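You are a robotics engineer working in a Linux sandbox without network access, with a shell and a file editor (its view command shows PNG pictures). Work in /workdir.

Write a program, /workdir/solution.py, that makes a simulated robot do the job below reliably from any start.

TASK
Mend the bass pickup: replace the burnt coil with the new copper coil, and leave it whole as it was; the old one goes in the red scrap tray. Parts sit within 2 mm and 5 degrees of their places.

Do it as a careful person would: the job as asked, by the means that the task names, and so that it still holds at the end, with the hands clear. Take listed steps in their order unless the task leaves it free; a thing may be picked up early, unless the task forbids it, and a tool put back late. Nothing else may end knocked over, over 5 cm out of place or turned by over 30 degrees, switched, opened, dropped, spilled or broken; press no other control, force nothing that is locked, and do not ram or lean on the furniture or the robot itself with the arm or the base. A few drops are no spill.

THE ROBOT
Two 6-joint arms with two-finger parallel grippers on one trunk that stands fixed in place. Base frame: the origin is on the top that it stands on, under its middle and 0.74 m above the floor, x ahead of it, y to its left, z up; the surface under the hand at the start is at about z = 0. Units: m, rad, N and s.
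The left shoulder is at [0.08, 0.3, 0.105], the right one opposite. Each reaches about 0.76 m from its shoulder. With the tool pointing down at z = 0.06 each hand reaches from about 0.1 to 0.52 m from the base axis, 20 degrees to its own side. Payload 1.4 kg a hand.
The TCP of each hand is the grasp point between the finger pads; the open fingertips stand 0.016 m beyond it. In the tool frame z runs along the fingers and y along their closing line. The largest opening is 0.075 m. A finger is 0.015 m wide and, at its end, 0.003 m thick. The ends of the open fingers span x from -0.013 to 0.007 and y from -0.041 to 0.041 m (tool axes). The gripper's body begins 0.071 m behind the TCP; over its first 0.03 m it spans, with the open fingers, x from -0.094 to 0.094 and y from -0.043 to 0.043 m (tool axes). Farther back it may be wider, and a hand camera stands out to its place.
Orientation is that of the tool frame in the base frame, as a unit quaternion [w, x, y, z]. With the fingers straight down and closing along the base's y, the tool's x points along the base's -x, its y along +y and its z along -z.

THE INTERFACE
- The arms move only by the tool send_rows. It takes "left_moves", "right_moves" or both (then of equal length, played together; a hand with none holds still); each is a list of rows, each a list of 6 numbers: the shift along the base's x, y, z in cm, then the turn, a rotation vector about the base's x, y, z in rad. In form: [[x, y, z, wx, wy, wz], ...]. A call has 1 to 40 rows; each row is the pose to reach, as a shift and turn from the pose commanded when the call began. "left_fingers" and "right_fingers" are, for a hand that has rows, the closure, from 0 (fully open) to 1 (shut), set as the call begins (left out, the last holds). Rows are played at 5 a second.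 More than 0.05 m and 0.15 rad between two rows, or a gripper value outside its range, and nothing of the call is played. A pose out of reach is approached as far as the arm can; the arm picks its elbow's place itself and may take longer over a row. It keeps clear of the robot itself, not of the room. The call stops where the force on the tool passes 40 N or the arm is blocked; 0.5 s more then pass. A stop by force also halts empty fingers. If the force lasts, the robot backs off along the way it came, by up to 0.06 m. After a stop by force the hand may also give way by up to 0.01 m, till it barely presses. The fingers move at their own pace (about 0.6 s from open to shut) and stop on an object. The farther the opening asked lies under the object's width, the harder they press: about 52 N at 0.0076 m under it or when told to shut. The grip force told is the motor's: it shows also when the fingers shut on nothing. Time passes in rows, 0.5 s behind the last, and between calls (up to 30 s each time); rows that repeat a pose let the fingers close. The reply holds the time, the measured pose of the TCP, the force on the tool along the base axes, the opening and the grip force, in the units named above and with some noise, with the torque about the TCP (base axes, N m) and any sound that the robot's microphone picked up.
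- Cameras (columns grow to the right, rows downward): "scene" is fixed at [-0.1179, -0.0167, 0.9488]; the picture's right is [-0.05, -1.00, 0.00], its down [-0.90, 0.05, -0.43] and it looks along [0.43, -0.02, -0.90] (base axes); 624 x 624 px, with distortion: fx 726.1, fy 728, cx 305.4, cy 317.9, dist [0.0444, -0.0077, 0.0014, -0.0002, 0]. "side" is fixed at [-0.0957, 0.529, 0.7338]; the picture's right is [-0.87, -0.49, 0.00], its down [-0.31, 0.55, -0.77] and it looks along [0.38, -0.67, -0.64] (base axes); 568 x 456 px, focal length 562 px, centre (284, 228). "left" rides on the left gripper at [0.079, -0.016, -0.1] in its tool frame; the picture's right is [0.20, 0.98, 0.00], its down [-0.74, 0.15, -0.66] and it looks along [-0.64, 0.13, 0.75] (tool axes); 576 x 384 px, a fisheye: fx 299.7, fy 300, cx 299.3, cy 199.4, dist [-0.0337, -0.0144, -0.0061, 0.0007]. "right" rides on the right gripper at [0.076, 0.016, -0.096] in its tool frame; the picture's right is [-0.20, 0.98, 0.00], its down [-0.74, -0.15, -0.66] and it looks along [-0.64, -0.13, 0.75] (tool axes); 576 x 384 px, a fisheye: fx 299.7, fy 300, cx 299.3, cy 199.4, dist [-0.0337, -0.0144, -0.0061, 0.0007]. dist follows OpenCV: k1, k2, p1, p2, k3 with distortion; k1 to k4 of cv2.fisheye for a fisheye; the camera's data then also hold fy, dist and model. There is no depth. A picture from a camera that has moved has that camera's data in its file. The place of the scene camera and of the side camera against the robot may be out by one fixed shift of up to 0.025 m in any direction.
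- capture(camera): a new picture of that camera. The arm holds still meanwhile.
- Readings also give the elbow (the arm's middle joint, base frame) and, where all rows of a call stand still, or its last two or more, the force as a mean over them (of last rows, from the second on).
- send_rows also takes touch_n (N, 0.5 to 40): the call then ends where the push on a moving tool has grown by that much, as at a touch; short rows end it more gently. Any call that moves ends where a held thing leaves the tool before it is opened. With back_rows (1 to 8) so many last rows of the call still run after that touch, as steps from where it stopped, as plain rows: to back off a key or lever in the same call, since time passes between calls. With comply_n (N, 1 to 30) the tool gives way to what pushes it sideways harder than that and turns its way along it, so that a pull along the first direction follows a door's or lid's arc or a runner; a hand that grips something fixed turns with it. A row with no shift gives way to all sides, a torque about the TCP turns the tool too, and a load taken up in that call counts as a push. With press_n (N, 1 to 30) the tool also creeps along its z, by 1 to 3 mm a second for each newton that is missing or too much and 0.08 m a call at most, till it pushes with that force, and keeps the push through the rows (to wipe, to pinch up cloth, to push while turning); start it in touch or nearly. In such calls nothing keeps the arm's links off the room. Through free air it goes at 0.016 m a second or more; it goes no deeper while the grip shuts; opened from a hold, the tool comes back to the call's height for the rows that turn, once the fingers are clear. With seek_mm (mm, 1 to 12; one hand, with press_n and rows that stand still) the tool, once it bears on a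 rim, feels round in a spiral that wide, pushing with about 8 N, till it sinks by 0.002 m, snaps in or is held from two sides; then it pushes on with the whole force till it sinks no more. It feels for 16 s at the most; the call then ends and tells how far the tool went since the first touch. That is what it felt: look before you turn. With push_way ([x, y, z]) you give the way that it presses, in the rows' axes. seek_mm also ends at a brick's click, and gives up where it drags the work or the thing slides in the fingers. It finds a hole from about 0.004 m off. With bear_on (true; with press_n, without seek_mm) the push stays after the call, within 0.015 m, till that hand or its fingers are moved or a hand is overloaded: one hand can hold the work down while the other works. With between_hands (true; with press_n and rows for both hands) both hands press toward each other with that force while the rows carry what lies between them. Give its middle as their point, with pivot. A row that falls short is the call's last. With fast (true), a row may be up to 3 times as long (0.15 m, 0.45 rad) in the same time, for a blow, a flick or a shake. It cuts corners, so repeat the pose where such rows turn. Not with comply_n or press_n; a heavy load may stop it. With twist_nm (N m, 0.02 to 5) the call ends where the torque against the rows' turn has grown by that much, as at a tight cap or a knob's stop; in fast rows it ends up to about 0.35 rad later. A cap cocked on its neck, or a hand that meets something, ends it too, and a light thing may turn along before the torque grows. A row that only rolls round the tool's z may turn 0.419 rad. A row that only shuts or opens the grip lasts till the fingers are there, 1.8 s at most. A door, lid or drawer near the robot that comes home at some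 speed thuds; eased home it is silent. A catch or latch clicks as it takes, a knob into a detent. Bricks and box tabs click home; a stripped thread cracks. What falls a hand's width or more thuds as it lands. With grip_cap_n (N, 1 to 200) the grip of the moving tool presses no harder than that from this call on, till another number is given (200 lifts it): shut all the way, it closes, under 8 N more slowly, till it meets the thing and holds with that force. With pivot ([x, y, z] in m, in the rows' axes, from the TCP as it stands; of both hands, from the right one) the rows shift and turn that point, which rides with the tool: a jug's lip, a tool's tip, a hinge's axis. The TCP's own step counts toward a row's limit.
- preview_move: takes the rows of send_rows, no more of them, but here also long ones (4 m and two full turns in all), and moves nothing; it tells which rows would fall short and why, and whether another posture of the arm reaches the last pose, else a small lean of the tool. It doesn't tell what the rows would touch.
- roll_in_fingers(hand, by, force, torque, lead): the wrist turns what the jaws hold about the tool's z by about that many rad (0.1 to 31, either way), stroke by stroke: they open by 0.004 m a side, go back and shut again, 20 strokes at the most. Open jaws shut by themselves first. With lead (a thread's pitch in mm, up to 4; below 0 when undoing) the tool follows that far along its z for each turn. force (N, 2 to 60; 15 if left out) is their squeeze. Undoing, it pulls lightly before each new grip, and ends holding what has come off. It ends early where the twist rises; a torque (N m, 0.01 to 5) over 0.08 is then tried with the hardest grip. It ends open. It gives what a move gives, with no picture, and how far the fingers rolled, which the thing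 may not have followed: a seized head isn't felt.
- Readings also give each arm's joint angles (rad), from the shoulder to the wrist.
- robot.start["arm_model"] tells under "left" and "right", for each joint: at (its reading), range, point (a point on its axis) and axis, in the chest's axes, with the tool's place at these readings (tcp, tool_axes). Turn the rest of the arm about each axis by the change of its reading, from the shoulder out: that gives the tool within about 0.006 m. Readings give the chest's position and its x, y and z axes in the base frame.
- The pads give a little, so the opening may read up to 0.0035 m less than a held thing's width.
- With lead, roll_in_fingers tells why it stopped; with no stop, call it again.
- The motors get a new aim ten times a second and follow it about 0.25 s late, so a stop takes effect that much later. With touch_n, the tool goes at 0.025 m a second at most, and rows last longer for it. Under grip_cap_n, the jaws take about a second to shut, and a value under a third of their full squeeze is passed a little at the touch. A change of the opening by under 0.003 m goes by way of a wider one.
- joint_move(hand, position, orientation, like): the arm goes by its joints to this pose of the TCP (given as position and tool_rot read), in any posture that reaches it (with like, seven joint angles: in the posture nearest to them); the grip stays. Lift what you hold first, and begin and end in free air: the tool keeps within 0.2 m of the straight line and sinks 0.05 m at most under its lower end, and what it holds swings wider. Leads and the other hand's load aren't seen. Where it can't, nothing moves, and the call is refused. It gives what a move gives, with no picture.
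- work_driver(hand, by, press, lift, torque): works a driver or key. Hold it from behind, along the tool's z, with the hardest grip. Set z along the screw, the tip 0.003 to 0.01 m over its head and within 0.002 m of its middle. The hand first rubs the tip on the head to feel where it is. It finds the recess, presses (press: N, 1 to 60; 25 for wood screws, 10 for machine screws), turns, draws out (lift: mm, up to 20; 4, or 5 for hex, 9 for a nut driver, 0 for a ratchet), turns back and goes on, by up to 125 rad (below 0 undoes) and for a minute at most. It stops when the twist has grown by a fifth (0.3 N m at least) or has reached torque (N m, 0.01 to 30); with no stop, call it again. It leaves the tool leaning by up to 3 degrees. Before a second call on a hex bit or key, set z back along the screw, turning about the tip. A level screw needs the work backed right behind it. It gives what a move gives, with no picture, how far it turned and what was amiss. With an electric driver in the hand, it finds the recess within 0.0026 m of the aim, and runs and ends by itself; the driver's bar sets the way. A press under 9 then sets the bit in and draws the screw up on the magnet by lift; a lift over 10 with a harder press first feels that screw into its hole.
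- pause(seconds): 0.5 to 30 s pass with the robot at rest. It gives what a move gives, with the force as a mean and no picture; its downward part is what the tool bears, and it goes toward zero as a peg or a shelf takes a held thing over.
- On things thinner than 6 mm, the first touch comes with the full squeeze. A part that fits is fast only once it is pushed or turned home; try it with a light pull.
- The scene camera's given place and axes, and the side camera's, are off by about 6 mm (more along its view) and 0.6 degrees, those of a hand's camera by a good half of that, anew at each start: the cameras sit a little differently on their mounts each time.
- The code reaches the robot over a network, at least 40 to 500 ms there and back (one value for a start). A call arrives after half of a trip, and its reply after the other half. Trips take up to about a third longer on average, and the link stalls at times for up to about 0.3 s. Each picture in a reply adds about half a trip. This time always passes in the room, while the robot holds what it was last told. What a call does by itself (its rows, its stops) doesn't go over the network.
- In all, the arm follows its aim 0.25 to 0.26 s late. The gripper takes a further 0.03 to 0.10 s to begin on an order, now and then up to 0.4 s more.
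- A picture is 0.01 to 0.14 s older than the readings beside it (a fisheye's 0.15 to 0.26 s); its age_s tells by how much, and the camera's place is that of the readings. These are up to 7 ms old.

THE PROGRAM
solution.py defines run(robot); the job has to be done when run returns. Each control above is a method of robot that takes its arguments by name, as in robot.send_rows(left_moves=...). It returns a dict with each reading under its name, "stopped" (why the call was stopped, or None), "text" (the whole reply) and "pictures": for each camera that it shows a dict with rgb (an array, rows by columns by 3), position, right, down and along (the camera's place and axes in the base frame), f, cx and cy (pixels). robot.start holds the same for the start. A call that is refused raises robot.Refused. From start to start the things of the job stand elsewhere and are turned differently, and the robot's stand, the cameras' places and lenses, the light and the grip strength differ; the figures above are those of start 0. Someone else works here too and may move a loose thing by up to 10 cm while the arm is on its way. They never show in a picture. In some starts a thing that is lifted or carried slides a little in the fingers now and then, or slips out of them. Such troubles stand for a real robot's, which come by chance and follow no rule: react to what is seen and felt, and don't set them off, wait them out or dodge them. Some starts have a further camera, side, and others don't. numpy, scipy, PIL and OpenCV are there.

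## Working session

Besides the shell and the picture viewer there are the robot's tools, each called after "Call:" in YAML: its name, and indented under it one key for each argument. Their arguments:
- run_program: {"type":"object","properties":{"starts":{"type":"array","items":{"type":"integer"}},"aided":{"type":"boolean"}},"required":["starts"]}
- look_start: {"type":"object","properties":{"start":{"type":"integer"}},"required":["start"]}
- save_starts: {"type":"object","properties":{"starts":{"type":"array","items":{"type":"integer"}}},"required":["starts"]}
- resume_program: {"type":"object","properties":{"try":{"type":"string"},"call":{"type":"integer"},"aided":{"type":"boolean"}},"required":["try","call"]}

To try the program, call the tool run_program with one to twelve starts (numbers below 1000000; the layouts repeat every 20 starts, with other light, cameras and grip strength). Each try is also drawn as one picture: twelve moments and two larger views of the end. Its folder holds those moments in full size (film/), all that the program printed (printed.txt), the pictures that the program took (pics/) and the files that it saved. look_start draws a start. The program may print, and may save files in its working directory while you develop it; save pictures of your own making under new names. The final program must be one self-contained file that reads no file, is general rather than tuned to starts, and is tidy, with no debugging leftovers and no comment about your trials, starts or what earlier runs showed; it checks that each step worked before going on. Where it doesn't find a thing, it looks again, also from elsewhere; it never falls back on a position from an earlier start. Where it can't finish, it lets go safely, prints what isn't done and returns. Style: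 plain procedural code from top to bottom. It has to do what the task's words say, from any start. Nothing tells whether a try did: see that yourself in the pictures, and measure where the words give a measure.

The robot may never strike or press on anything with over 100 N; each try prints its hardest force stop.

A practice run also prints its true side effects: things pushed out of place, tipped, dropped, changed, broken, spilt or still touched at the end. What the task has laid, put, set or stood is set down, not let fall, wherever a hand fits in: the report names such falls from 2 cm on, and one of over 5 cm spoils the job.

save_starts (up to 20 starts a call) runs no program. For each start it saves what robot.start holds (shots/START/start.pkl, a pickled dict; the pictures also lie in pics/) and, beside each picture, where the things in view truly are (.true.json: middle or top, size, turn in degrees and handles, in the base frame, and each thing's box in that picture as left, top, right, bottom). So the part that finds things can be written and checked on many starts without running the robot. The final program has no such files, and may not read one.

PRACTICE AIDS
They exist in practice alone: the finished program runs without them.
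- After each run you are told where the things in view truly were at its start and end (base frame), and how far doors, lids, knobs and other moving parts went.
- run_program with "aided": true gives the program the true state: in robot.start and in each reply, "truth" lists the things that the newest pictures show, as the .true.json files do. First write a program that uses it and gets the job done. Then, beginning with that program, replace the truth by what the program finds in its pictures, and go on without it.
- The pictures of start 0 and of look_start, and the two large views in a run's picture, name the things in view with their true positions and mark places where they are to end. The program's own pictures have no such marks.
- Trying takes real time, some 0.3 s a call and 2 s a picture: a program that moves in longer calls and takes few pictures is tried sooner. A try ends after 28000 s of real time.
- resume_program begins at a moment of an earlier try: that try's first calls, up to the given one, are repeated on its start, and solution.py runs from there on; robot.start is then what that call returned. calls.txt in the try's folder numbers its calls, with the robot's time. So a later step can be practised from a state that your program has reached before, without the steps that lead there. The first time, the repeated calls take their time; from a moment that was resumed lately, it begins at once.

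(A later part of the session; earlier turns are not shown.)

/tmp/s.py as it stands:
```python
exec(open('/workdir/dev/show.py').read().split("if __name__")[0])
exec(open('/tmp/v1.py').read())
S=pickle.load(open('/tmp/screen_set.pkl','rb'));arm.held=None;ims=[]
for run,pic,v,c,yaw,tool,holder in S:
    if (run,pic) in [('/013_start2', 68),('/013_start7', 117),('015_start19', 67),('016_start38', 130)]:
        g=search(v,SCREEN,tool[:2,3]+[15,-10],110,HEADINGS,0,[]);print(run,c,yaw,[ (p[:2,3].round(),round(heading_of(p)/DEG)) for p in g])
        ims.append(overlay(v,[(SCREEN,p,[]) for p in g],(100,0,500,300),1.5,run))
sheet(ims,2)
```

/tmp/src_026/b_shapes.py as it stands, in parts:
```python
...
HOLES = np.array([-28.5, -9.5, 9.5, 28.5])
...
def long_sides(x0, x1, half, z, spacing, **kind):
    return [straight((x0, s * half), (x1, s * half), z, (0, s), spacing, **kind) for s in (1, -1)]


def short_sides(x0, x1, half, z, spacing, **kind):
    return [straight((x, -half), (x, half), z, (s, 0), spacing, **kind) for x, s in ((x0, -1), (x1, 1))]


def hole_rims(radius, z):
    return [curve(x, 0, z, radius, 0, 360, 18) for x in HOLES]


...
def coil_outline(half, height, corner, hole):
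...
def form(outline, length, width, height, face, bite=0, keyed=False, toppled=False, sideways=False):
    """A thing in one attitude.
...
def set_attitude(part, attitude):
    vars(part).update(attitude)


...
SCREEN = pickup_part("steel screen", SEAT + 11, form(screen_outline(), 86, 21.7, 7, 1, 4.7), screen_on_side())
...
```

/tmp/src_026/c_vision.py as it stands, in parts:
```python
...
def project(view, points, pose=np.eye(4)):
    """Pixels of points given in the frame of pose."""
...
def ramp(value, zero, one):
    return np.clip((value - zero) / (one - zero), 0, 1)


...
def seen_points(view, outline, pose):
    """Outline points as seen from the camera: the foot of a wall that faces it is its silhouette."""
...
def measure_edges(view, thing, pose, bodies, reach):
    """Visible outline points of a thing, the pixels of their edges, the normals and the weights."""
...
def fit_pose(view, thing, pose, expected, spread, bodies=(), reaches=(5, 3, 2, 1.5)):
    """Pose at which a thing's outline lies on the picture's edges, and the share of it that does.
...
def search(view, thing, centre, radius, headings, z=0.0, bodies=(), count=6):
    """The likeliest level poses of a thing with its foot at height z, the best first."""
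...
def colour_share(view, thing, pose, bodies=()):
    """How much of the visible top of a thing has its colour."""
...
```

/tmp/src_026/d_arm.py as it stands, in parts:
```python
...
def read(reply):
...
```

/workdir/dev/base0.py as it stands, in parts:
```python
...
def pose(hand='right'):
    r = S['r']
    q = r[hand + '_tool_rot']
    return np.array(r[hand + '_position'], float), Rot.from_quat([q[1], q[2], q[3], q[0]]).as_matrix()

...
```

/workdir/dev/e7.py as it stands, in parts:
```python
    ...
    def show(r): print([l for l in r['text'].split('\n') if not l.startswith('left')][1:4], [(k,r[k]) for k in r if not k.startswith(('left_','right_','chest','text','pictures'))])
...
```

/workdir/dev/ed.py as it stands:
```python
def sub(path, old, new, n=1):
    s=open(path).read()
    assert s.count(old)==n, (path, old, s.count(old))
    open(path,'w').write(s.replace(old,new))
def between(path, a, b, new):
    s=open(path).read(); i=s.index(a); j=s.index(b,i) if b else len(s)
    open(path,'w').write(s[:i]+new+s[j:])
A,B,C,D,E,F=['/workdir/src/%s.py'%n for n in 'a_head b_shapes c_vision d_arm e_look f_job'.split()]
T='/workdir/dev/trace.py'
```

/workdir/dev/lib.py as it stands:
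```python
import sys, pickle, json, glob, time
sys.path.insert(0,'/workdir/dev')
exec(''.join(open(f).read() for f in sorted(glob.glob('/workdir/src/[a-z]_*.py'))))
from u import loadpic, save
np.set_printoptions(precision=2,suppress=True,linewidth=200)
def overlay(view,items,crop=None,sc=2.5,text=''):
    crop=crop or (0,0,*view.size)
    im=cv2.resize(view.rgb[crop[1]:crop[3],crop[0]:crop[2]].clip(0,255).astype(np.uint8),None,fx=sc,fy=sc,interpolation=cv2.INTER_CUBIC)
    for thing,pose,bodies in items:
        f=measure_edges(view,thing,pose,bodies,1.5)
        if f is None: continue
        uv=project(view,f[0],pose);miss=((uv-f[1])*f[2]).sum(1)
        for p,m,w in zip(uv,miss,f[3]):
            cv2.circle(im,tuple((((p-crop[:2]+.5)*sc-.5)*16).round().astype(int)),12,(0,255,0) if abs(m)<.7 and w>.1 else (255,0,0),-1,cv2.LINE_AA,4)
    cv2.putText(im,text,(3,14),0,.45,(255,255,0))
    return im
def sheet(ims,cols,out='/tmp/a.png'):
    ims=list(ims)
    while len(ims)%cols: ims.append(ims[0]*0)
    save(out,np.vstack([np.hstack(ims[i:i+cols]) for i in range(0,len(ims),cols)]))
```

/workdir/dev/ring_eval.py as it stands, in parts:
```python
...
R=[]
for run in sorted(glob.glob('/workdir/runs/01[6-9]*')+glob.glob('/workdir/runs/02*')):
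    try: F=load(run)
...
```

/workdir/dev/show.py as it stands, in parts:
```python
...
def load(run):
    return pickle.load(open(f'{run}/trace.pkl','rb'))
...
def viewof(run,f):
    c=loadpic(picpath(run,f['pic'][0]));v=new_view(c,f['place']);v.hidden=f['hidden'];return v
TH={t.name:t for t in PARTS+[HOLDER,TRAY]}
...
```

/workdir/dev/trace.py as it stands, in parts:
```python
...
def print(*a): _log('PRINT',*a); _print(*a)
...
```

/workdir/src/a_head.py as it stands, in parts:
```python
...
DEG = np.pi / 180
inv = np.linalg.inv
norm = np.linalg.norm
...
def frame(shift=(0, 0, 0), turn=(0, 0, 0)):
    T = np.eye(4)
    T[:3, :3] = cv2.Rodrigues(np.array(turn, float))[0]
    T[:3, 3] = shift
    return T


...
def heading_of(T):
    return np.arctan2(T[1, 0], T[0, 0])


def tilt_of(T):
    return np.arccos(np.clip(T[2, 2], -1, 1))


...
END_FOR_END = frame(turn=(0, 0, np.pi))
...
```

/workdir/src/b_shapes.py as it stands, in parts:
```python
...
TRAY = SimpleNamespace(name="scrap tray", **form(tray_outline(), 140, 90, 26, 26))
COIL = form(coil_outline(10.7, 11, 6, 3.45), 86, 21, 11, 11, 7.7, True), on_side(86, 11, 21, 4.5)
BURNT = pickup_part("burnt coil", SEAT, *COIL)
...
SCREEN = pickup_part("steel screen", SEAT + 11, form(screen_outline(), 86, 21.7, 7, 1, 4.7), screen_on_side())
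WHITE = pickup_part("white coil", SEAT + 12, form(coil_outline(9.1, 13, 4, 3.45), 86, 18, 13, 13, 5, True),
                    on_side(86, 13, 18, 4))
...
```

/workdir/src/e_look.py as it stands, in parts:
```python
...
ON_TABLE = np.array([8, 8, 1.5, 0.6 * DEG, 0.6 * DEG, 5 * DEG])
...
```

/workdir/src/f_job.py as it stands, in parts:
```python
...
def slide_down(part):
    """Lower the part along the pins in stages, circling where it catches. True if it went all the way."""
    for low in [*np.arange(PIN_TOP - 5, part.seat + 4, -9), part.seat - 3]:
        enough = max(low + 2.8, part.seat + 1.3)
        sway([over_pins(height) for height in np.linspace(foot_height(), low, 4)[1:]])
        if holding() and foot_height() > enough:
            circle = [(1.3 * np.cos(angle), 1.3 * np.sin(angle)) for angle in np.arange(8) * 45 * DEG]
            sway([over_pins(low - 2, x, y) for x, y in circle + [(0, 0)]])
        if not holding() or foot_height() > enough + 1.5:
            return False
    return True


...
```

View /tmp/a.png

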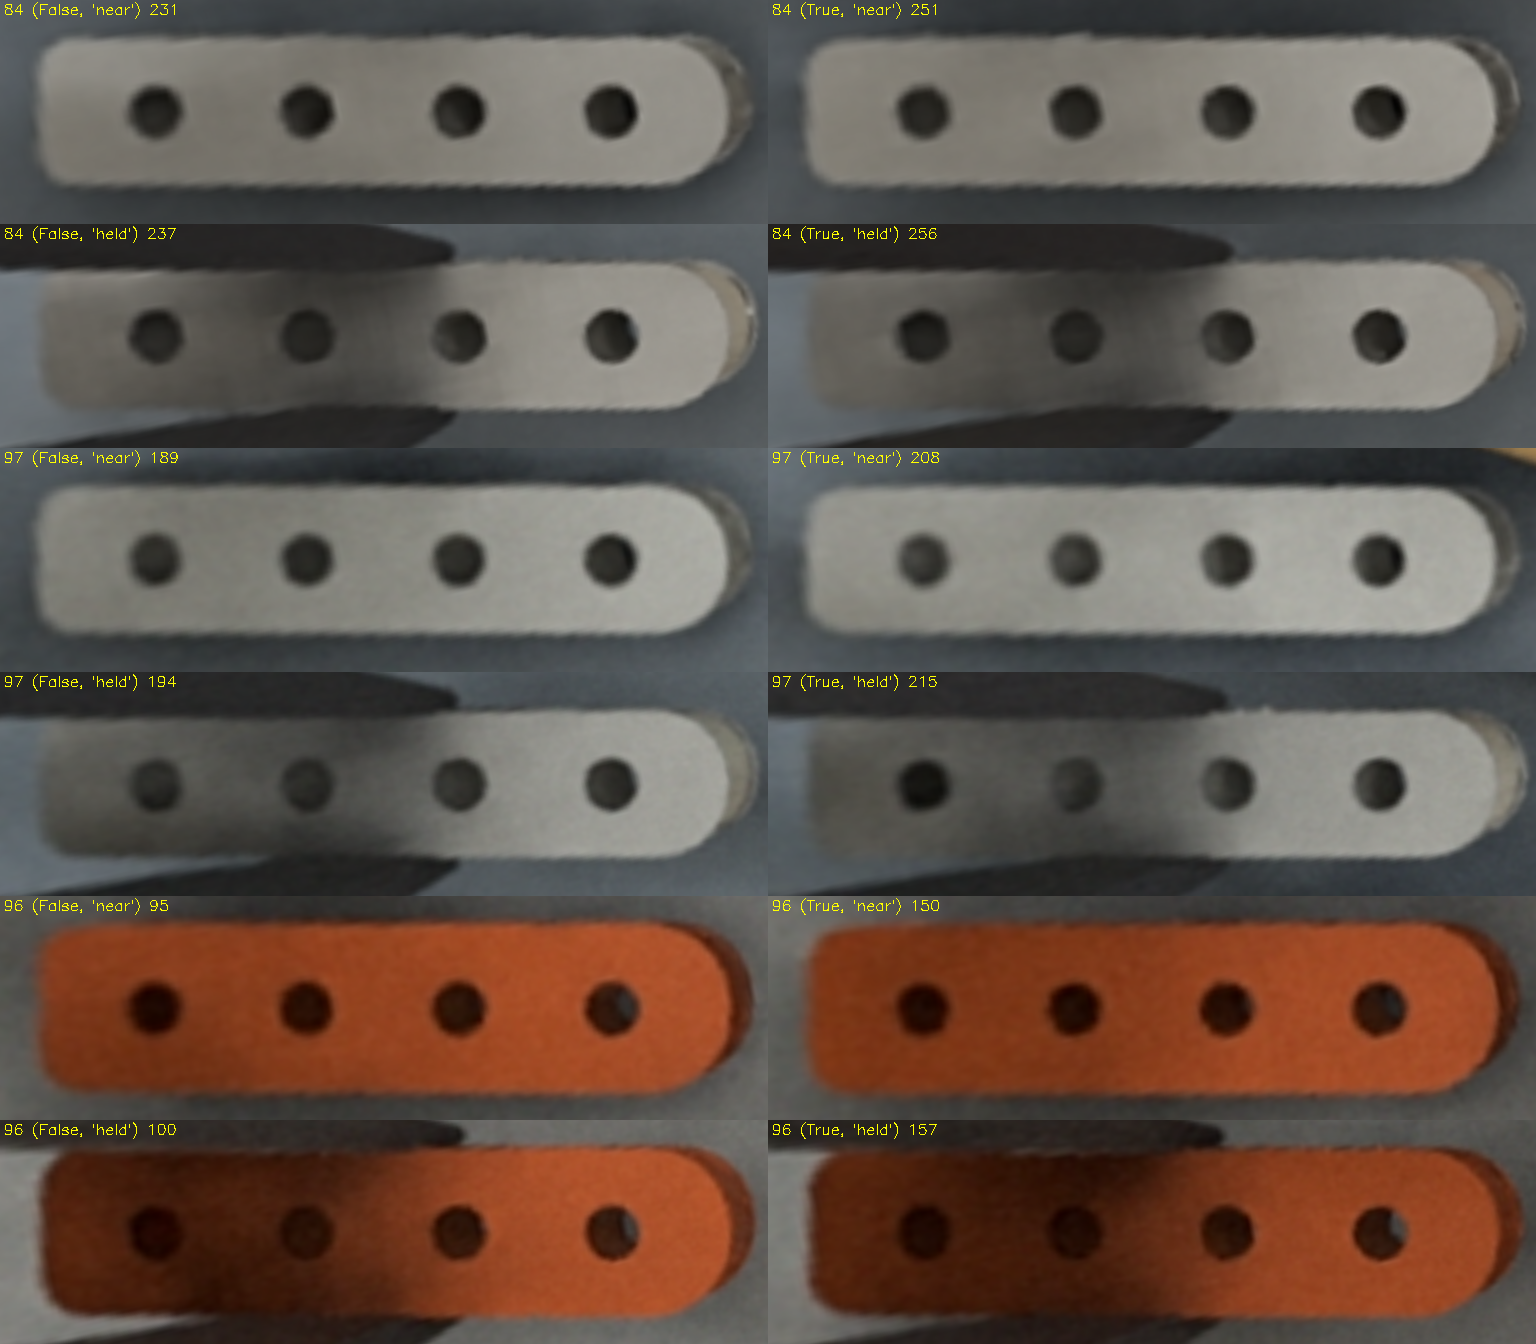

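```bash
cd /workdir && cat > dev/resid.py <<'EOF'
import sys,collections
exec(open('/workdir/dev/show.py').read().split("if __name__")[0])
cv2.setNumThreads(1)
R=collections.defaultdict(list); per=collections.defaultdict(list)
for run in sorted(glob.glob('/workdir/runs/026*')+glob.glob('/workdir/runs/022*')):
    done=set()
    for f in load(run):
        n=f['thing']
        if n not in ('white coil','copper coil') or f['pose'] is None or f['toppled'] or f['pic'][1]!='right' or (n,f['pic']) in done: continue
        done.add((n,f['pic']))
        part=TH[n]; v=viewof(run,f); pose=f['pose']
        onpins=norm(pose[:2,3]-f['holder'][:2,3])<5 and pose[2,3]<45
        ctx=('held' if f['held']==n else 'far' if f['tool'][2,3]>90 else 'near')+('-pins' if onpins else '')
        m=measure_edges(v,part,pose,f['bodies'],1.5)
        if m is None: continue
        P,px,nr,w=m; uv=project(v,P,pose); miss=((px-uv)*nr).sum(1)
        o=np.array([part.outline[norm(part.outline[:,:2]-p[:2],axis=1).argmin(),3:6] for p in P])
        sc=((project(v,P+0.1*o,pose)-uv)*nr).sum(1)/0.1
        hole=(np.abs(P[:,:1]-HOLES).min(1)<4)&(np.abs(P[:,1])<4)
        grp=np.where(hole,'hole',np.where(P[:,0]>33,'round',np.where(P[:,0]<-37,'square','side')))
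        for g in set(grp):
            k=grp==g; R[n,ctx,g].append((np.median(miss[k]/sc[k]),np.median(miss[k]),np.mean(np.exp(-(miss[k]/0.8)**4)*ramp(w[k],0,0.2)),k.sum()))
        if ctx=='near': per[n].append(round(float(np.median(miss[hole]/sc[hole])),2))
for k,v in sorted(R.items()):
    v=np.array(v); print(*k,len(v),'mm %.2f±%.2f px %.2f good %.2f n %.0f'%(np.median(v[:,0]),v[:,0].std(),np.median(v[:,1]),v[:,2].mean(),v[:,3].mean()))
print(dict(per))
EOF
python3 dev/resid.py
```

```text
copper coil far hole 56 mm -0.41±0.13 px -0.53 good 0.67 n 72
copper coil far round 56 mm 0.07±0.19 px 0.06 good 0.92 n 18
copper coil far side 56 mm -0.08±0.07 px -0.10 good 0.99 n 37
copper coil far square 56 mm 0.02±0.19 px 0.03 good 0.93 n 16
copper coil held hole 131 mm -0.15±0.06 px -0.31 good 0.79 n 72
copper coil held round 131 mm 0.11±0.12 px 0.26 good 0.71 n 19
copper coil held side 131 mm -0.12±0.05 px -0.26 good 0.94 n 11
copper coil held square 131 mm -0.04±0.04 px -0.05 good 0.98 n 13
copper coil held-pins hole 26 mm -0.09±0.07 px -0.19 good 0.50 n 72
copper coil held-pins round 26 mm 0.04±0.02 px 0.10 good 0.85 n 19
copper coil held-pins side 26 mm -0.02±0.25 px -0.04 good 0.60 n 10
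copper coil held-pins square 26 mm -0.02±0.11 px -0.03 good 0.69 n 13
copper coil near hole 39 mm -0.27±0.10 px -0.46 good 0.67 n 68
copper coil near round 38 mm 0.03±0.19 px 0.06 good 0.88 n 18
copper coil near side 39 mm -0.03±0.05 px -0.06 good 0.97 n 28
copper coil near square 37 mm 0.03±0.08 px 0.05 good 0.91 n 18
copper coil near-pins hole 30 mm -0.10±0.14 px -0.18 good 0.80 n 11
copper coil near-pins round 30 mm 0.04±0.07 px 0.08 good 0.80 n 17
copper coil near-pins side 30 mm -0.02±0.11 px -0.04 good 0.82 n 28
copper coil near-pins square 30 mm -0.03±0.09 px -0.05 good 0.62 n 12
white coil far hole 60 mm -0.40±0.16 px -0.54 good 0.68 n 65
white coil far round 52 mm -0.02±0.15 px -0.02 good 0.93 n 18
white coil far side 60 mm 0.01±0.06 px 0.02 good 0.96 n 32
white coil far square 58 mm -0.01±0.09 px -0.01 good 0.91 n 19
white coil held hole 144 mm -0.19±0.04 px -0.37 good 0.84 n 70
white coil held round 144 mm 0.02±0.02 px 0.04 good 0.90 n 20
white coil held side 144 mm 0.03±0.02 px 0.06 good 0.98 n 13
white coil held square 144 mm -0.01±0.06 px -0.01 good 0.94 n 12
white coil held-pins hole 24 mm 0.01±0.03 px 0.03 good 0.81 n 70
white coil held-pins round 24 mm 0.03±0.02 px 0.08 good 0.96 n 20
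white coil held-pins side 24 mm 0.00±0.03 px 0.00 good 0.98 n 13
white coil held-pins square 24 mm -0.05±0.09 px -0.07 good 0.87 n 12
white coil near hole 51 mm -0.26±0.11 px -0.46 good 0.74 n 72
white coil near round 51 mm 0.02±0.05 px 0.03 good 0.97 n 19
white coil near side 51 mm 0.00±0.02 px 0.01 good 1.00 n 25
white coil near square 50 mm 0.02±0.06 px 0.02 good 0.95 n 20
white coil near-pins hole 48 mm 0.01±0.03 px 0.01 good 0.91 n 72
white coil near-pins round 48 mm 0.01±0.04 px 0.01 good 0.97 n 19
white coil near-pins side 48 mm 0.02±0.03 px 0.05 good 0.99 n 26
white coil near-pins square 48 mm -0.06±0.09 px -0.09 good 0.87 n 20
{'white coil': [-0.25, -0.24, -0.27, -0.28, -0.29, -0.18, -0.21, -0.37, -0.34, -0.19, -0.24, -0.21, -0.04, -0.26, -0.26, -0.32, -0.29, -0.23, -0.24, -0.33, -0.88, -0.33, -0.27, -0.26, -0.14, -0.18, -0.23, -0.2, -0.35, -0.32, -0.26, -0.28, -0.19, -0.23, -0.2, -0.23, -0.32, -0.31, -0.36, -0.41, -0.22, -0.21, -0.24, -0.26, -0.31, -0.49, -0.36, -0.22, -0.22, -0.4, -0.4], 'copper coil': [-0.17, -0.27, -0.27, -0.29, -0.3, -0.09, -0.14, -0.35, -0.34, -0.42, -0.24, -0.2, -0.19, -0.23, -0.25, -0.25, -0.23, -0.35, -0.32, -0.49, -0.37, -0.54, -0.01, -0.29, -0.16, -0.19, -0.31, -0.31, -0.24, -0.25, -0.2, -0.3, -0.34, -0.23, -0.28, -0.17, -0.38, -0.25, -0.4]}
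```

```bash
cd /workdir && cat > dev/radius_eval.py <<'EOF'
import sys,collections
exec(open('/workdir/dev/show.py').read().split("if __name__")[0])
cv2.setNumThreads(1)
RAD=[float(x) for x in sys.argv[1:]]
R=collections.defaultdict(list)
DIM={'white coil':(9.1,13,4),'copper coil':(10.7,11,6),'burnt coil':(10.7,11,6)}
rng=np.random.default_rng(0)
for run in sorted(glob.glob('/workdir/runs/026*')+glob.glob('/workdir/runs/022*')):
    done=set()
    for f in load(run):
        n=f['thing']
        if n not in DIM or f['pose'] is None or f['toppled'] or f['pic'][1]!='right' or (n,f['pic']) in done: continue
        done.add((n,f['pic']))
        part=TH[n]; pose=f['pose']
        onpins=norm(pose[:2,3]-f['holder'][:2,3])<5 and pose[2,3]<45
        ctx=('held' if f['held']==n else 'far' if f['tool'][2,3]>90 else 'near')+('-pins' if onpins else '')
        if ctx=='held' and rng.random()<0.7: continue
        t=[t for t in f['truth'] if n.split()[0] in t['name']]
        if not t: continue
        if np.cos(heading_of(pose)-t[0]['yaw']*DEG)<0: pose=pose@END_FOR_END
        v=viewof(run,f)
        for r in RAD:
            part.outline=coil_outline(*DIM[n],r)
            g=pose@frame((0.6,-0.5,0.5))
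            p,s=fit_pose(v,part,g,pose,f['spread'],f['bodies'],(3,2,1.5)); q,o=fit_pose(v,part,p@END_FOR_END,pose@END_FOR_END,f['spread'],f['bodies'],(2,1.5))
            R[n,ctx,r].append((s,s-o,p[2,3]-pose[2,3]))
for k,v in sorted(R.items()):
    v=np.array(v); print(*k,len(v),'score',(np.percentile(v[:,0],[0,10,50])*100).round(),'margin',(np.percentile(v[:,1],[0,10,50])*100).round(),'dz %.2f'%np.median(v[:,2]))
EOF
(python3 dev/radius_eval.py 3.45 3.3 > /tmp/r1.txt &  python3 dev/radius_eval.py 3.22 3.15 > /tmp/r2.txt; wait); cat /tmp/r1.txt /tmp/r2.txt | sort
```

```text
burnt coil far 3.15 28 score [49. 53. 92.] margin [-1.  1. 10.] dz -0.45
burnt coil far 3.22 28 score [50. 53. 89.] margin [-1.  1. 10.] dz -0.42
burnt coil far 3.3 28 score [50. 53. 83.] margin [-1.  1. 10.] dz -0.43
burnt coil far 3.45 28 score [51. 54. 72.] margin [-1.  1. 10.] dz -0.35
burnt coil held 3.15 16 score [76. 81. 87.] margin [4. 4. 9.] dz 0.30
burnt coil held 3.22 16 score [80. 81. 87.] margin [3. 5. 9.] dz 0.31
burnt coil held 3.3 16 score [77. 78. 85.] margin [-2.  1.  7.] dz 0.14
burnt coil held 3.45 16 score [65. 66. 71.] margin [1. 4. 9.] dz -0.02
burnt coil near 3.15 26 score [83. 85. 90.] margin [ 8. 12. 13.] dz 0.11
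burnt coil near 3.22 26 score [82. 86. 90.] margin [ 7. 12. 13.] dz 0.00
burnt coil near 3.3 26 score [74. 82. 88.] margin [ 6. 11. 13.] dz -0.15
burnt coil near 3.45 26 score [61. 70. 75.] margin [ 9. 10. 12.] dz -0.10
burnt coil near-pins 3.15 24 score [46. 57. 64.] margin [-8. -4.  0.] dz 0.27
burnt coil near-pins 3.22 24 score [45. 57. 64.] margin [-7. -4.  1.] dz 0.27
burnt coil near-pins 3.3 24 score [43. 57. 64.] margin [-8. -5.  1.] dz 0.25
burnt coil near-pins 3.45 24 score [42. 57. 66.] margin [-8. -4.  2.] dz 0.26
copper coil far 3.15 56 score [36. 93. 98.] margin [ 0. 10. 13.] dz -0.12
copper coil far 3.22 56 score [36. 89. 97.] margin [ 1. 10. 13.] dz -0.18
copper coil far 3.3 56 score [36. 83. 94.] margin [ 1. 10. 14.] dz -0.24
copper coil far 3.45 56 score [36. 74. 83.] margin [ 1. 11. 14.] dz -0.30
copper coil held 3.15 54 score [79. 81. 86.] margin [ 7.  8. 11.] dz 0.85
copper coil held 3.22 54 score [84. 85. 88.] margin [ 4.  7. 10.] dz 0.90
copper coil held 3.3 54 score [84. 86. 89.] margin [3. 7. 9.] dz 0.69
copper coil held 3.45 54 score [72. 74. 82.] margin [4. 5. 8.] dz 0.07
copper coil held-pins 3.15 26 score [53. 54. 58.] margin [ 5.  6. 10.] dz -0.79
copper coil held-pins 3.22 26 score [53. 55. 60.] margin [3. 6. 9.] dz -0.43
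copper coil held-pins 3.3 26 score [55. 56. 61.] margin [ 4.  6. 10.] dz -0.03
copper coil held-pins 3.45 26 score [52. 54. 59.] margin [0. 3. 7.] dz 0.20
copper coil near 3.15 39 score [35. 82. 95.] margin [-35.   9.  14.] dz 0.05
copper coil near 3.22 39 score [30. 88. 95.] margin [-3.  9. 14.] dz -0.06
copper coil near 3.3 39 score [29. 82. 93.] margin [-3.  9. 13.] dz -0.19
copper coil near 3.45 39 score [39. 71. 81.] margin [-10.   9.  13.] dz -0.18
copper coil near-pins 3.15 30 score [61. 65. 82.] margin [-3.  3. 14.] dz -0.56
copper coil near-pins 3.22 30 score [64. 65. 82.] margin [-2.  4. 13.] dz -0.41
copper coil near-pins 3.3 30 score [64. 66. 81.] margin [-4.  5. 13.] dz -0.28
copper coil near-pins 3.45 30 score [64. 66. 80.] margin [-4. -1. 13.] dz -0.12
white coil far 3.15 60 score [31. 88. 99.] margin [-2. 10. 15.] dz 0.13
white coil far 3.22 60 score [31. 85. 98.] margin [-2. 11. 14.] dz 0.06
white coil far 3.3 60 score [31. 78. 95.] margin [-2. 10. 15.] dz -0.02
white coil far 3.45 60 score [29. 68. 84.] margin [-1.  9. 15.] dz -0.15
white coil held 3.15 51 score [93. 95. 96.] margin [ 9. 12. 15.] dz 0.63
white coil held 3.22 51 score [93. 96. 97.] margin [ 8. 11. 14.] dz 0.54
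white coil held 3.3 51 score [91. 95. 97.] margin [ 8. 11. 13.] dz 0.38
white coil held 3.45 51 score [70. 78. 90.] margin [ 7.  9. 11.] dz -0.02
white coil held-pins 3.15 24 score [61. 67. 71.] margin [ 3.  9. 14.] dz -0.20
white coil held-pins 3.22 24 score [65. 72. 76.] margin [ 7. 12. 15.] dz -0.12
white coil held-pins 3.3 24 score [72. 77. 81.] margin [ 8. 12. 14.] dz 0.04
white coil held-pins 3.45 24 score [81. 82. 85.] margin [ 9. 10. 13.] dz 0.12
white coil near 3.15 51 score [37. 98. 99.] margin [ 1. 14. 16.] dz 0.47
white coil near 3.22 51 score [36. 97. 99.] margin [ 1. 14. 16.] dz 0.38
white coil near 3.3 51 score [37. 91. 99.] margin [ 1. 13. 15.] dz 0.25
white coil near 3.45 51 score [36. 76. 87.] margin [ 2. 11. 15.] dz -0.10
white coil near-pins 3.15 48 score [73. 77. 81.] margin [ 9. 11. 15.] dz 0.08
white coil near-pins 3.22 48 score [76. 82. 85.] margin [10. 12. 15.] dz 0.04
white coil near-pins 3.3 48 score [80. 85. 88.] margin [ 9. 13. 15.] dz 0.06
white coil near-pins 3.45 48 score [86. 89. 93.] margin [10. 12. 15.] dz -0.04
```

```bash
cd /workdir && cat > dev/resid2.py <<'EOF'
import sys,collections,re
exec(open('/workdir/dev/show.py').read().split("if __name__")[0])
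cv2.setNumThreads(1)
R=collections.defaultdict(list); S=collections.defaultdict(list); Z=collections.defaultdict(list)
KEY={'cover':'cover','white coil':'white','steel screen':'screen','copper coil':'copper'}
for run in sorted(glob.glob('/workdir/runs/026*')+glob.glob('/workdir/runs/022*')):
    done=set()
    for f in load(run):
        n=f['thing']
        if n not in KEY or f['pose'] is None or f['toppled'] or f['pic'][1]!='right' or (n,f['pic']) in done: continue
        done.add((n,f['pic']))
        part=TH[n]; pose=f['pose']
        t=[t for t in f['truth'] if KEY[n] in t['name']]
        if not t or norm(np.array(t[0]['centre'][:2])*1000-pose[:2,3])>35: continue
        onpins=norm(pose[:2,3]-f['holder'][:2,3])<5 and pose[2,3]<45
        if f['held']==n and not onpins and norm(pose[:2,3]-f['holder'][:2,3])<5:
            Z[n].append((inv(f['holder'])@pose)[2,3]-(t[0]['foot_top_z'][0]+t[0]['foot_top_z'][1])*500+part.height/2)
        if 'coil' in n: continue
        v=viewof(run,f)
        ctx=('held' if f['held']==n else 'far' if f['tool'][2,3]>90 else 'near')+('-pins' if onpins else '')
        m=measure_edges(v,part,pose,f['bodies'],1.5)
        if m is None: continue
        P,px,nr,w=m; uv=project(v,P,pose); miss=((px-uv)*nr).sum(1)
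        sp=seen_points(v,part.outline,pose)[0]
        rows=part.outline[[norm(sp-p,axis=1).argmin() for p in P]]; o=rows[:,3:6]
        sc=((project(v,P+0.1*o,pose)-uv)*nr).sum(1)/0.1
        hole=(np.abs(P[:,:1]-HOLES).min(1)<4)&(np.abs(P[:,1])<4)
        grp=np.where(hole,'hole',np.where(np.abs(o[:,0])>.9,np.where(rows[:,7]>0,'end-sil','end'),np.where(np.abs(P[:,0])>35.5,'tab',np.where(rows[:,8]!=0,'rim-in','side'))))
        good=np.exp(-(miss/0.8)**4)*ramp(w,0,0.2); S[n,ctx].append(good.sum()/max(len(good),.4*len(part.outline)))
        for g in set(grp):
            k=grp==g; R[n,ctx,g].append((np.median(miss[k]/sc[k]),np.median(miss[k]),good[k].mean(),k.sum(),(w[k]>.1).mean()))
for k,v in sorted(R.items()):
    v=np.array(v); print(*k,len(v),'mm %.2f±%.2f px %.2f good %.2f n %.0f strong %.2f'%(np.median(v[:,0]),v[:,0].std(),np.median(v[:,1]),v[:,2].mean(),v[:,3].mean(),v[:,4].mean()))
for k,v in sorted(S.items()): print(k,(np.percentile(v,[0,5,25,50])*100).round())
for k,v in Z.items(): print('held z bias',k,np.percentile(v,[0,10,50,90,100]).round(1))
EOF
python3 dev/resid2.py; python3 - <<'EOF'
import re,glob,collections,numpy as np
D=collections.defaultdict(list)
for run in sorted(glob.glob('/workdir/runs/02[267]*')):
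    L=open(run+'/trace.txt').read().split('\n'); part=None; sw=[]
    for l in L:
        if '> slide_down' in l: part=l.split()[3]; sw=[]
        m=re.search(r'sway \[(\S+) (\S+) (\S+) ',l)
        if m: sw.append(float(m[3]))
        if '< slide_down' in l: D[part,l.split()[-1]].append((len(sw),sw[-1]))
for k,v in sorted(D.items()): print(k,len(v),'last dz',np.percentile([x[1] for x in v],[0,10,50,90,100]).round(1),collections.Counter(x[0] for x in v))
EOF
```

```text
cover far end 44 mm 0.01±0.03 px 0.01 good 0.98 n 46 strong 1.00
cover far end-sil 30 mm -0.01±0.08 px -0.01 good 1.00 n 17 strong 1.00
cover far hole 44 mm -0.32±0.13 px -0.45 good 0.79 n 60 strong 0.98
cover far side 44 mm 0.01±0.03 px 0.02 good 0.97 n 28 strong 0.98
cover far tab 44 mm -0.01±0.08 px -0.02 good 0.96 n 7 strong 0.97
cover far-pins end 1 mm -0.01±0.00 px -0.01 good 0.98 n 51 strong 1.00
cover far-pins end-sil 1 mm -0.09±0.00 px -0.15 good 0.96 n 17 strong 1.00
cover far-pins hole 1 mm 0.08±0.00 px 0.15 good 0.82 n 72 strong 0.99
cover far-pins side 1 mm 0.04±0.00 px 0.07 good 0.74 n 48 strong 0.94
cover far-pins tab 1 mm 0.02±0.00 px 0.03 good 1.00 n 12 strong 1.00
cover held end 147 mm 0.01±0.03 px 0.02 good 0.97 n 46 strong 0.99
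cover held end-sil 147 mm -0.01±0.07 px -0.02 good 0.92 n 17 strong 0.97
cover held hole 147 mm -0.13±0.07 px -0.24 good 0.76 n 72 strong 0.96
cover held side 147 mm -0.00±0.03 px -0.00 good 0.98 n 12 strong 1.00
cover held tab 147 mm 0.00±0.03 px 0.01 good 0.99 n 7 strong 1.00
cover held-pins end 24 mm 0.01±0.01 px 0.01 good 0.99 n 46 strong 1.00
cover held-pins end-sil 24 mm -0.03±0.04 px -0.06 good 0.97 n 17 strong 1.00
cover held-pins hole 24 mm 0.08±0.04 px 0.18 good 0.81 n 72 strong 0.97
cover held-pins side 24 mm 0.03±0.03 px 0.07 good 0.96 n 12 strong 0.98
cover held-pins tab 24 mm 0.00±0.03 px 0.01 good 1.00 n 7 strong 1.00
cover near end 48 mm 0.01±0.02 px 0.02 good 0.99 n 51 strong 1.00
cover near end-sil 48 mm 0.01±0.03 px 0.01 good 0.99 n 17 strong 1.00
cover near hole 48 mm -0.23±0.08 px -0.44 good 0.75 n 72 strong 0.98
cover near side 48 mm -0.01±0.05 px -0.01 good 0.98 n 30 strong 0.99
cover near tab 48 mm -0.02±0.03 px -0.03 good 0.98 n 7 strong 0.99
cover near-pins end 47 mm 0.00±0.01 px 0.01 good 0.99 n 51 strong 1.00
cover near-pins end-sil 47 mm -0.04±0.03 px -0.08 good 0.98 n 17 strong 1.00
cover near-pins hole 47 mm 0.07±0.03 px 0.13 good 0.85 n 72 strong 0.97
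cover near-pins side 47 mm 0.02±0.03 px 0.04 good 0.94 n 29 strong 0.99
cover near-pins tab 47 mm 0.00±0.03 px 0.00 good 0.99 n 7 strong 1.00
steel screen far end-sil 40 mm -0.05±0.14 px -0.07 good 0.93 n 37 strong 0.99
steel screen far hole 40 mm -0.16±0.23 px -0.18 good 0.81 n 63 strong 0.98
steel screen far rim-in 40 mm -0.25±0.44 px -0.32 good 0.50 n 37 strong 0.58
steel screen far side 40 mm 0.00±0.39 px 0.00 good 0.77 n 18 strong 0.96
steel screen far tab 40 mm -0.07±0.18 px -0.09 good 0.83 n 21 strong 0.97
steel screen held end-sil 149 mm 0.01±0.02 px 0.02 good 0.97 n 36 strong 0.99
steel screen held hole 149 mm 0.04±0.06 px 0.09 good 0.86 n 72 strong 0.98
steel screen held rim-in 149 mm -0.01±0.05 px -0.02 good 0.77 n 24 strong 0.89
steel screen held side 149 mm -0.06±0.09 px -0.13 good 0.85 n 9 strong 0.97
steel screen held tab 149 mm -0.02±0.03 px -0.05 good 0.84 n 18 strong 0.92
steel screen held-pins end-sil 24 mm -0.01±0.01 px -0.03 good 0.87 n 36 strong 0.94
steel screen held-pins hole 24 mm -0.13±0.07 px -0.26 good 0.54 n 72 strong 0.80
steel screen held-pins rim-in 24 mm -0.01±0.04 px -0.03 good 0.90 n 24 strong 0.96
steel screen held-pins side 24 mm -0.03±0.06 px -0.05 good 0.89 n 10 strong 1.00
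steel screen held-pins tab 24 mm 0.04±0.03 px 0.09 good 0.78 n 18 strong 0.90
steel screen near end-sil 49 mm 0.02±0.05 px 0.04 good 0.85 n 42 strong 0.95
steel screen near hole 49 mm -0.01±0.11 px -0.02 good 0.69 n 72 strong 0.94
steel screen near rim-in 49 mm -0.00±0.07 px -0.00 good 0.82 n 44 strong 0.88
steel screen near side 49 mm 0.03±0.05 px 0.06 good 0.86 n 22 strong 0.96
steel screen near tab 49 mm -0.05±0.05 px -0.10 good 0.86 n 24 strong 0.97
steel screen near-pins end-sil 48 mm -0.00±0.01 px -0.01 good 0.96 n 32 strong 0.99
steel screen near-pins hole 48 mm -0.13±0.21 px -0.20 good 0.68 n 9 strong 0.85
steel screen near-pins rim-in 48 mm -0.04±0.05 px -0.07 good 0.85 n 44 strong 0.93
steel screen near-pins side 48 mm 0.01±0.08 px 0.02 good 0.82 n 22 strong 1.00
steel screen near-pins tab 48 mm 0.02±0.04 px 0.03 good 0.81 n 24 strong 0.97
('cover', 'far') [40. 76. 84. 90.]
('cover', 'far-pins') [87. 87. 87. 87.]
('cover', 'held') [68. 79. 84. 86.]
('cover', 'held-pins') [79. 84. 88. 91.]
('cover', 'near') [45. 83. 86. 90.]
('cover', 'near-pins') [81. 85. 89. 93.]
('steel screen', 'far') [46. 47. 73. 78.]
('steel screen', 'held') [45. 81. 85. 88.]
('steel screen', 'held-pins') [65. 65. 70. 71.]
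('steel screen', 'near') [42. 48. 77. 82.]
('steel screen', 'near-pins') [80. 81. 82. 86.]
held z bias cover [-1.9 -1.1 -0.6  0.1  2. ]
held z bias white coil [-1.5 -1.1 -0.3  0.5  1.5]
held z bias steel screen [-2.1 -1.2 -0.8  0.1  1.1]
held z bias copper coil [-2.5 -1.8 -1.1 -0.5  0.1]
('copper', 'False') 6 last dz [13.2 13.3 13.4 13.9 14. ] Counter({4: 6})
('copper', 'True') 29 last dz [1.2 1.5 1.9 2.7 3.2] Counter({3: 24, 4: 5})
('cover', 'True') 27 last dz [1.6 1.9 2.4 3.2 3.5] Counter({3: 24, 4: 3})
('steel', 'False') 1 last dz [18.4 18.4 18.4 18.4 18.4] Counter({4: 1})
('steel', 'True') 27 last dz [1.4 1.8 2.1 2.4 3. ] Counter({2: 25, 3: 2})
('white', 'True') 27 last dz [1.7 1.9 2.4 3.7 5.1] Counter({2: 23, 3: 3, 4: 1})
```

```bash
cd /workdir && python3 - <<'EOF'
exec(open('dev/ed.py').read())
sub(B,'coil_outline(10.7, 11, 6, 3.45)','coil_outline(10.7, 11, 6, 3.25)')
sub(B,'coil_outline(9.1, 13, 4, 3.45)','coil_outline(9.1, 13, 4, 3.3)')
sub(F,'part.seat + 1.3)','part.seat + 1.6)')
EOF
grep "see steel" runs/031_start96/trace.txt | cut -c1-150 | sed -n '1,45p'
```

```text
 55   see steel screen pic 55 (311.1 -163.0 34.4 h-90.3 t0.7) 90/100 rel[-0.71 0.34 35.10 | -0.1 0.6 0.0] true [319, -165, 39] -90.0 0
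 60   see steel screen pic 60 (311.3 -162.0 57.7 h-90.2 t0.2)  rel[-1.75 0.62 58.34 | 0.1 -0.3 0.2] grip[-0.99 0.06 -18.31 | -0.0 -0.1 -0.0] true [321
 66   see steel screen pic 66 None 27/73  true [251, -158, 4] -91.0 180
 66   see steel screen* pic 66 None 31/77  true [251, -158, 4] -91.0 180
 68   see steel screen pic 68 None 29/49  true [251, -158, 4] -91.0 180
 68   see steel screen* pic 68 None 40/51  true [251, -158, 4] -91.0 180
 68   see steel screen pic 68 (241.9 -153.6 2.4 h88.5 t1.0) 70/67 40/61 42/57  true [251, -158, 4] -91.0 180
 68   see steel screen* pic 68 (288.1 -274.8 0.1 h-0.4 t0.0) 56/76 51/77 47/82  true [251, -158, 4] -91.0 180
 68   see steel screen pic 68 (241.9 -153.8 2.7 h88.5 t1.4) 71/67 71/67 70/67  true [251, -158, 4] -91.0 180
 68   see steel screen* pic 68 (293.4 -257.3 -0.7 h2.6 t11.1) 68/84 62/81 61/79  true [251, -158, 4] -91.0 180
 70   see steel screen pic 70 None 23/59  true [251, -158, 4] -91.0 180
 70   see steel screen* pic 70 None 31/58  true [251, -158, 4] -91.0 180
 70   see steel screen pic 70 (240.6 -153.2 5.0 h88.2 t0.6) 68/100 42/91 41/90  true [251, -158, 4] -91.0 180
 70   see steel screen* pic 70 (229.0 -144.5 0.2 h88.4 t0.0) 62/97 61/96 65/75  true [251, -158, 4] -91.0 180
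 92   see steel screen pic 92 (239.7 -154.2 6.2 h87.9 t0.7) 66/100  true [251, -158, 4] -91.0 180
111   see steel screen pic 111 None 37/61  true [256, -158, 4] -88.0 180
111   see steel screen pic 111 (246.4 -154.4 3.8 h91.6 t1.0) 67/92 34/84 32/88  true [256, -158, 4] -88.0 180
126   see steel screen pic 126 (247.6 -153.7 3.1 h91.7 t0.9) 66/80  true [256, -158, 4] -88.0 180
126   see steel screen pic 126 (247.7 -153.2 2.5 h91.7 t1.0) 66/80 45/72 39/71  true [256, -158, 4] -88.0 180
180   see steel screen pic 180 (245.5 -153.5 4.5 h92.3 t1.0) 72/93  true [256, -158, 4] -88.0 180
183   see steel screen pic 183 (247.0 -153.4 5.0 h92.3 t0.8) 74/100  true [256, -158, 4] -88.0 180
189   see steel screen pic 189 (244.4 -154.8 39.4 h92.3 t0.8)   grip[0.71 0.14 -16.06 | -0.1 0.9 0.0] true [254, -158, 37] -87.0 180
191    see steel screen pic 191 (309.4 -163.2 57.7 h89.8 t0.5)  rel[-1.42 -0.39 58.23 | 0.1 -0.5 0.2] grip[0.97 0.10 -15.69 | -0.0 0.3 0.0] true [318,
195    see steel screen pic 195 (310.4 -164.2 54.6 h89.6 t0.4)  rel[0.70 0.84 54.61 | 0.1 0.3 -0.1] grip[0.93 0.07 -15.72 | 0.0 0.6 0.0] true [320, -1
198    see steel screen pic 198 (309.5 -163.4 55.2 h89.7 t0.4)  rel[0.45 0.10 55.06 | -0.1 0.3 -0.0] grip[0.84 0.09 -15.92 | -0.0 0.8 0.1] true [319, 
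204    see steel screen pic 204 (309.7 -162.3 58.1 h89.7 t0.0)  rel[-1.28 -0.00 58.54 | -0.1 -0.1 0.2] grip[0.89 0.10 -15.10 | -0.1 0.7 0.0] true [319
208    see steel screen pic 208 (309.0 -164.0 54.2 h89.8 t0.4)  rel[0.32 -0.60 54.21 | -0.1 0.4 0.1] grip[0.85 0.11 -15.11 | -0.2 1.1 0.1] true [318, 
215    see steel screen pic 215 (309.8 -162.9 58.3 h89.9 t0.7)  rel[-0.39 0.69 59.32 | 0.5 -0.4 0.3] grip[0.98 0.04 -14.38 | 0.1 0.5 0.2] true [319, -
218    see steel screen pic 218 (309.2 -162.9 53.9 h89.7 t0.5)  rel[0.01 -0.13 53.77 | 0.1 0.4 -0.0] grip[0.84 0.07 -14.62 | 0.2 1.0 0.3] true [319, -
224    see steel screen pic 224 (308.8 -163.2 56.3 h89.7 t0.2)  rel[-0.80 -0.97 56.48 | -0.2 -0.2 0.1] grip[0.92 0.03 -14.25 | 0.2 0.9 0.2] true [318,
228    see steel screen pic 228 (310.4 -163.5 55.5 h89.5 t0.1)  rel[-0.01 1.16 55.32 | -0.1 -0.0 -0.2] grip[0.97 -0.02 -14.13 | 0.1 0.9 0.2] true [320
232    see steel screen pic 232 (309.8 -162.3 56.5 h89.6 t0.4)  rel[-1.13 0.47 56.54 | 0.2 -0.2 0.0] grip[1.04 -0.01 -14.01 | 0.2 0.7 0.2] true [319, 
234    see steel screen pic 234 (309.3 -163.3 55.0 h89.7 t0.2)  rel[-0.76 -0.32 55.07 | 0.1 0.1 0.1] grip[0.96 0.02 -14.13 | 0.2 0.9 0.2] true [318, -
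244    see steel screen pic 244 (410.3 -71.0 13.6 h89.7 t0.4)   grip[0.66 0.08 -14.44 | 0.2 1.0 0.3] true [419, -72, 13] -90.0 178
249   see steel screen pic 249 (408.6 -70.8 6.3 h89.8 t0.5) 71/100  true [419, -73, 4] -90.0 180
249   see steel screen* pic 249 None 30/81  true [419, -73, 4] -90.0 180
252   see steel screen pic 252 (410.5 -71.1 5.8 h89.6 t0.6) 72/100  true [419, -73, 4] -90.0 180
255   see steel screen pic 255 (411.6 -67.5 5.7 h89.9 t0.7) 67/100  true [419, -73, 4] -90.0 180
261   see steel screen pic 261 (411.7 -69.2 5.0 h90.7 t0.6) 40/90  true [417, -73, 4] -89.0 180
261   see steel screen* pic 261 (411.2 -67.4 5.5 h90.9 t0.6) 51/95  true [417, -73, 4] -89.0 180
263   see steel screen pic 263 None 28/98  true [417, -73, 4] -89.0 180
263   see steel screen* pic 263 (414.1 -69.0 5.7 h90.5 t0.7) 53/88  true [417, -73, 4] -89.0 180
263   see steel screen pic 263 (409.2 -71.1 4.6 h90.7 t0.9) 73/100 48/86 44/89  true [417, -73, 4] -89.0 180
263   see steel screen* pic 263 (513.7 -133.6 0.8 h89.1 t0.2) 77/97 72/95 72/94  true [417, -73, 4] -89.0 180
266   see steel screen pic 266 (409.9 -71.0 5.0 h90.5 t0.9) 72/100  true [417, -73, 4] -89.0 180
```

```bash
cd /workdir && RAW=1 python3 dev/show.py 031_start96 3 1.7 150,0,450,260 68 70 180 183 252 266
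```

```text
(no output)
```

View /tmp/a.png

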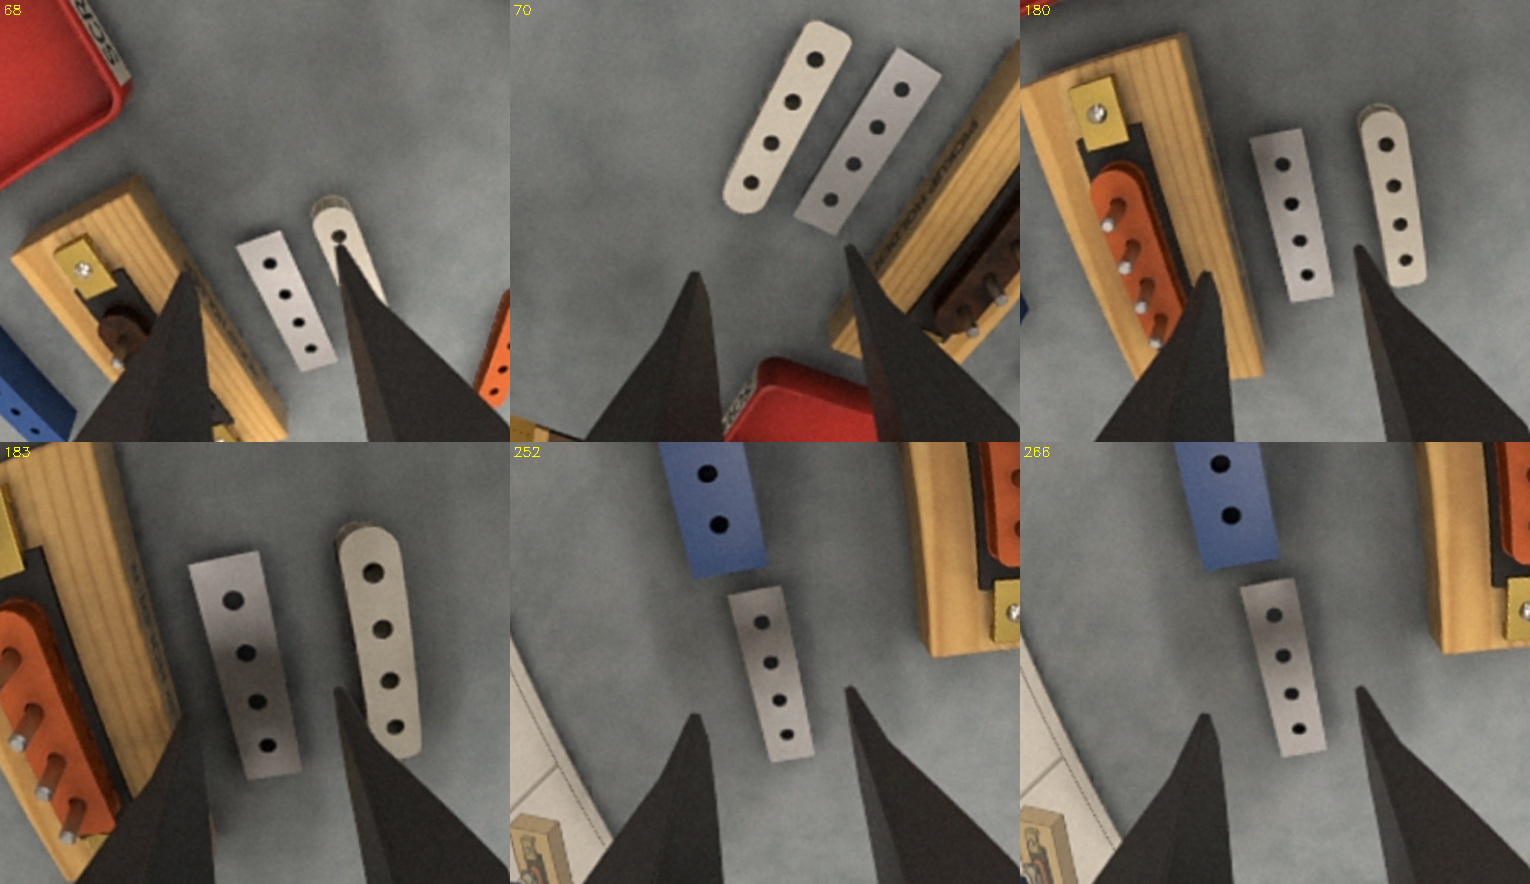

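```bash
cd /workdir && cat > dev/flip_eval.py <<'EOF'
import sys,collections
exec(open('/workdir/dev/show.py').read().split("if __name__")[0])
cv2.setNumThreads(1)
def screen_on_rims():
    dark=(0.58,0.58,0.58)
    holes=np.vstack(hole_rims(3.2,7)); holes[:,8:]=-0.58
    rows=long_sides(-43,43,10.85,7,3)+short_sides(-42.95,42.95,10.85,7,1)+[holes]
    return form(np.vstack(rows),86,21.7,7,7,4.7,toppled=True)
ATT=[SCREEN.attitudes[0],screen_on_rims()]
R=collections.defaultdict(list)
for run in sorted(glob.glob('/workdir/runs/01[6-9]*')+glob.glob('/workdir/runs/02[0-7]*')+glob.glob('/workdir/runs/031*'))[int(sys.argv[1])::2]:
    try: F=load(run)
    except Exception: continue
    done=set(); cnt=collections.Counter()
    for f in F:
        n=f['thing']
        if n!='steel screen' or f['pose'] is None or f['toppled'] or f['pic'][1]!='right' or f['pic'] in done or f['held']==n or n in f['stack']: continue
        t=[t for t in f['truth'] if 'screen' in t['name']]
        if not t or t[0]['centre'][2]>0.005 or 3<t[0]['tilt']<177 or norm(np.array(t[0]['centre'][:2])*1000-f['pose'][:2,3])>35 or tilt_of(f['pose'])>3*DEG: continue
        key=(t[0]['tilt']>90,'far' if f['tool'][2,3]>80 else 'near'); cnt[key]+=1
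        if cnt[key]>(12 if key[0] else 3): continue
        done.add(f['pic']); v=viewof(run,f); out=[]
        for a in ATT:
            set_attitude(SCREEN,a)
            gs=search(v,SCREEN,f['pose'][:2,3],14,heading_of(f['pose'])+np.array([0.]),count=1) or [f['pose']]
            p=gs[0]
            for r in ((7,5,3),(3,2,1.5)): p,s=fit_pose(v,SCREEN,p,gs[0],ON_TABLE,f['bodies'],r)
            out+=[round(s*100),round(colour_share(v,SCREEN,p)*100),round(p[2,3],1)]
        R[key].append((*out,run[14:].replace('start',''),f['pic'][0]))
pickle.dump(dict(R),open(f'/tmp/flip{sys.argv[1]}.pkl','wb'))
EOF
(python3 dev/flip_eval.py 0 & python3 dev/flip_eval.py 1; wait); python3 - <<'EOF'
import pickle,numpy as np,collections
R=collections.defaultdict(list)
for i in (0,1):
    for k,v in pickle.load(open(f'/tmp/flip{i}.pkl','rb')).items(): R[k]+=v
for k,v in sorted(R.items()):
    a=np.array([x[:6] for x in v],float); print(k,len(v))
    for j,nm in enumerate('up.s up.c up.z fl.s fl.c fl.z'.split()): print('   ',nm,np.percentile(a[:,j],[0,5,25,50,75,95,100]).round(1))
    d=a[:,3]-a[:,0]; print('    diff',np.percentile(d,[0,5,25,50,75,95,100]).round(1))
    for i in np.argsort(d if k[0] else -d)[:5]: print('      ',*v[i])
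EOF
```

```text
Traceback (most recent call last):
  File "/workdir/dev/flip_eval.py", line 22, in <module>
    done.add(f['pic']); v=viewof(run,f); out=[]
                          ~~~~~~^^^^^^^
  File "<string>", line 10, in viewof
  File "<string>", line 8, in picpath
ValueError: 54 is not in list
Traceback (most recent call last):
  File "/workdir/dev/flip_eval.py", line 22, in <module>
    done.add(f['pic']); v=viewof(run,f); out=[]
                          ~~~~~~^^^^^^^
  File "<string>", line 10, in viewof
  File "<string>", line 8, in picpath
ValueError: 73 is not in list
Traceback (most recent call last):
  File "<stdin>", line 4, in <module>
FileNotFoundError: [Errno 2] No such file or directory: '/tmp/flip0.pkl'
```

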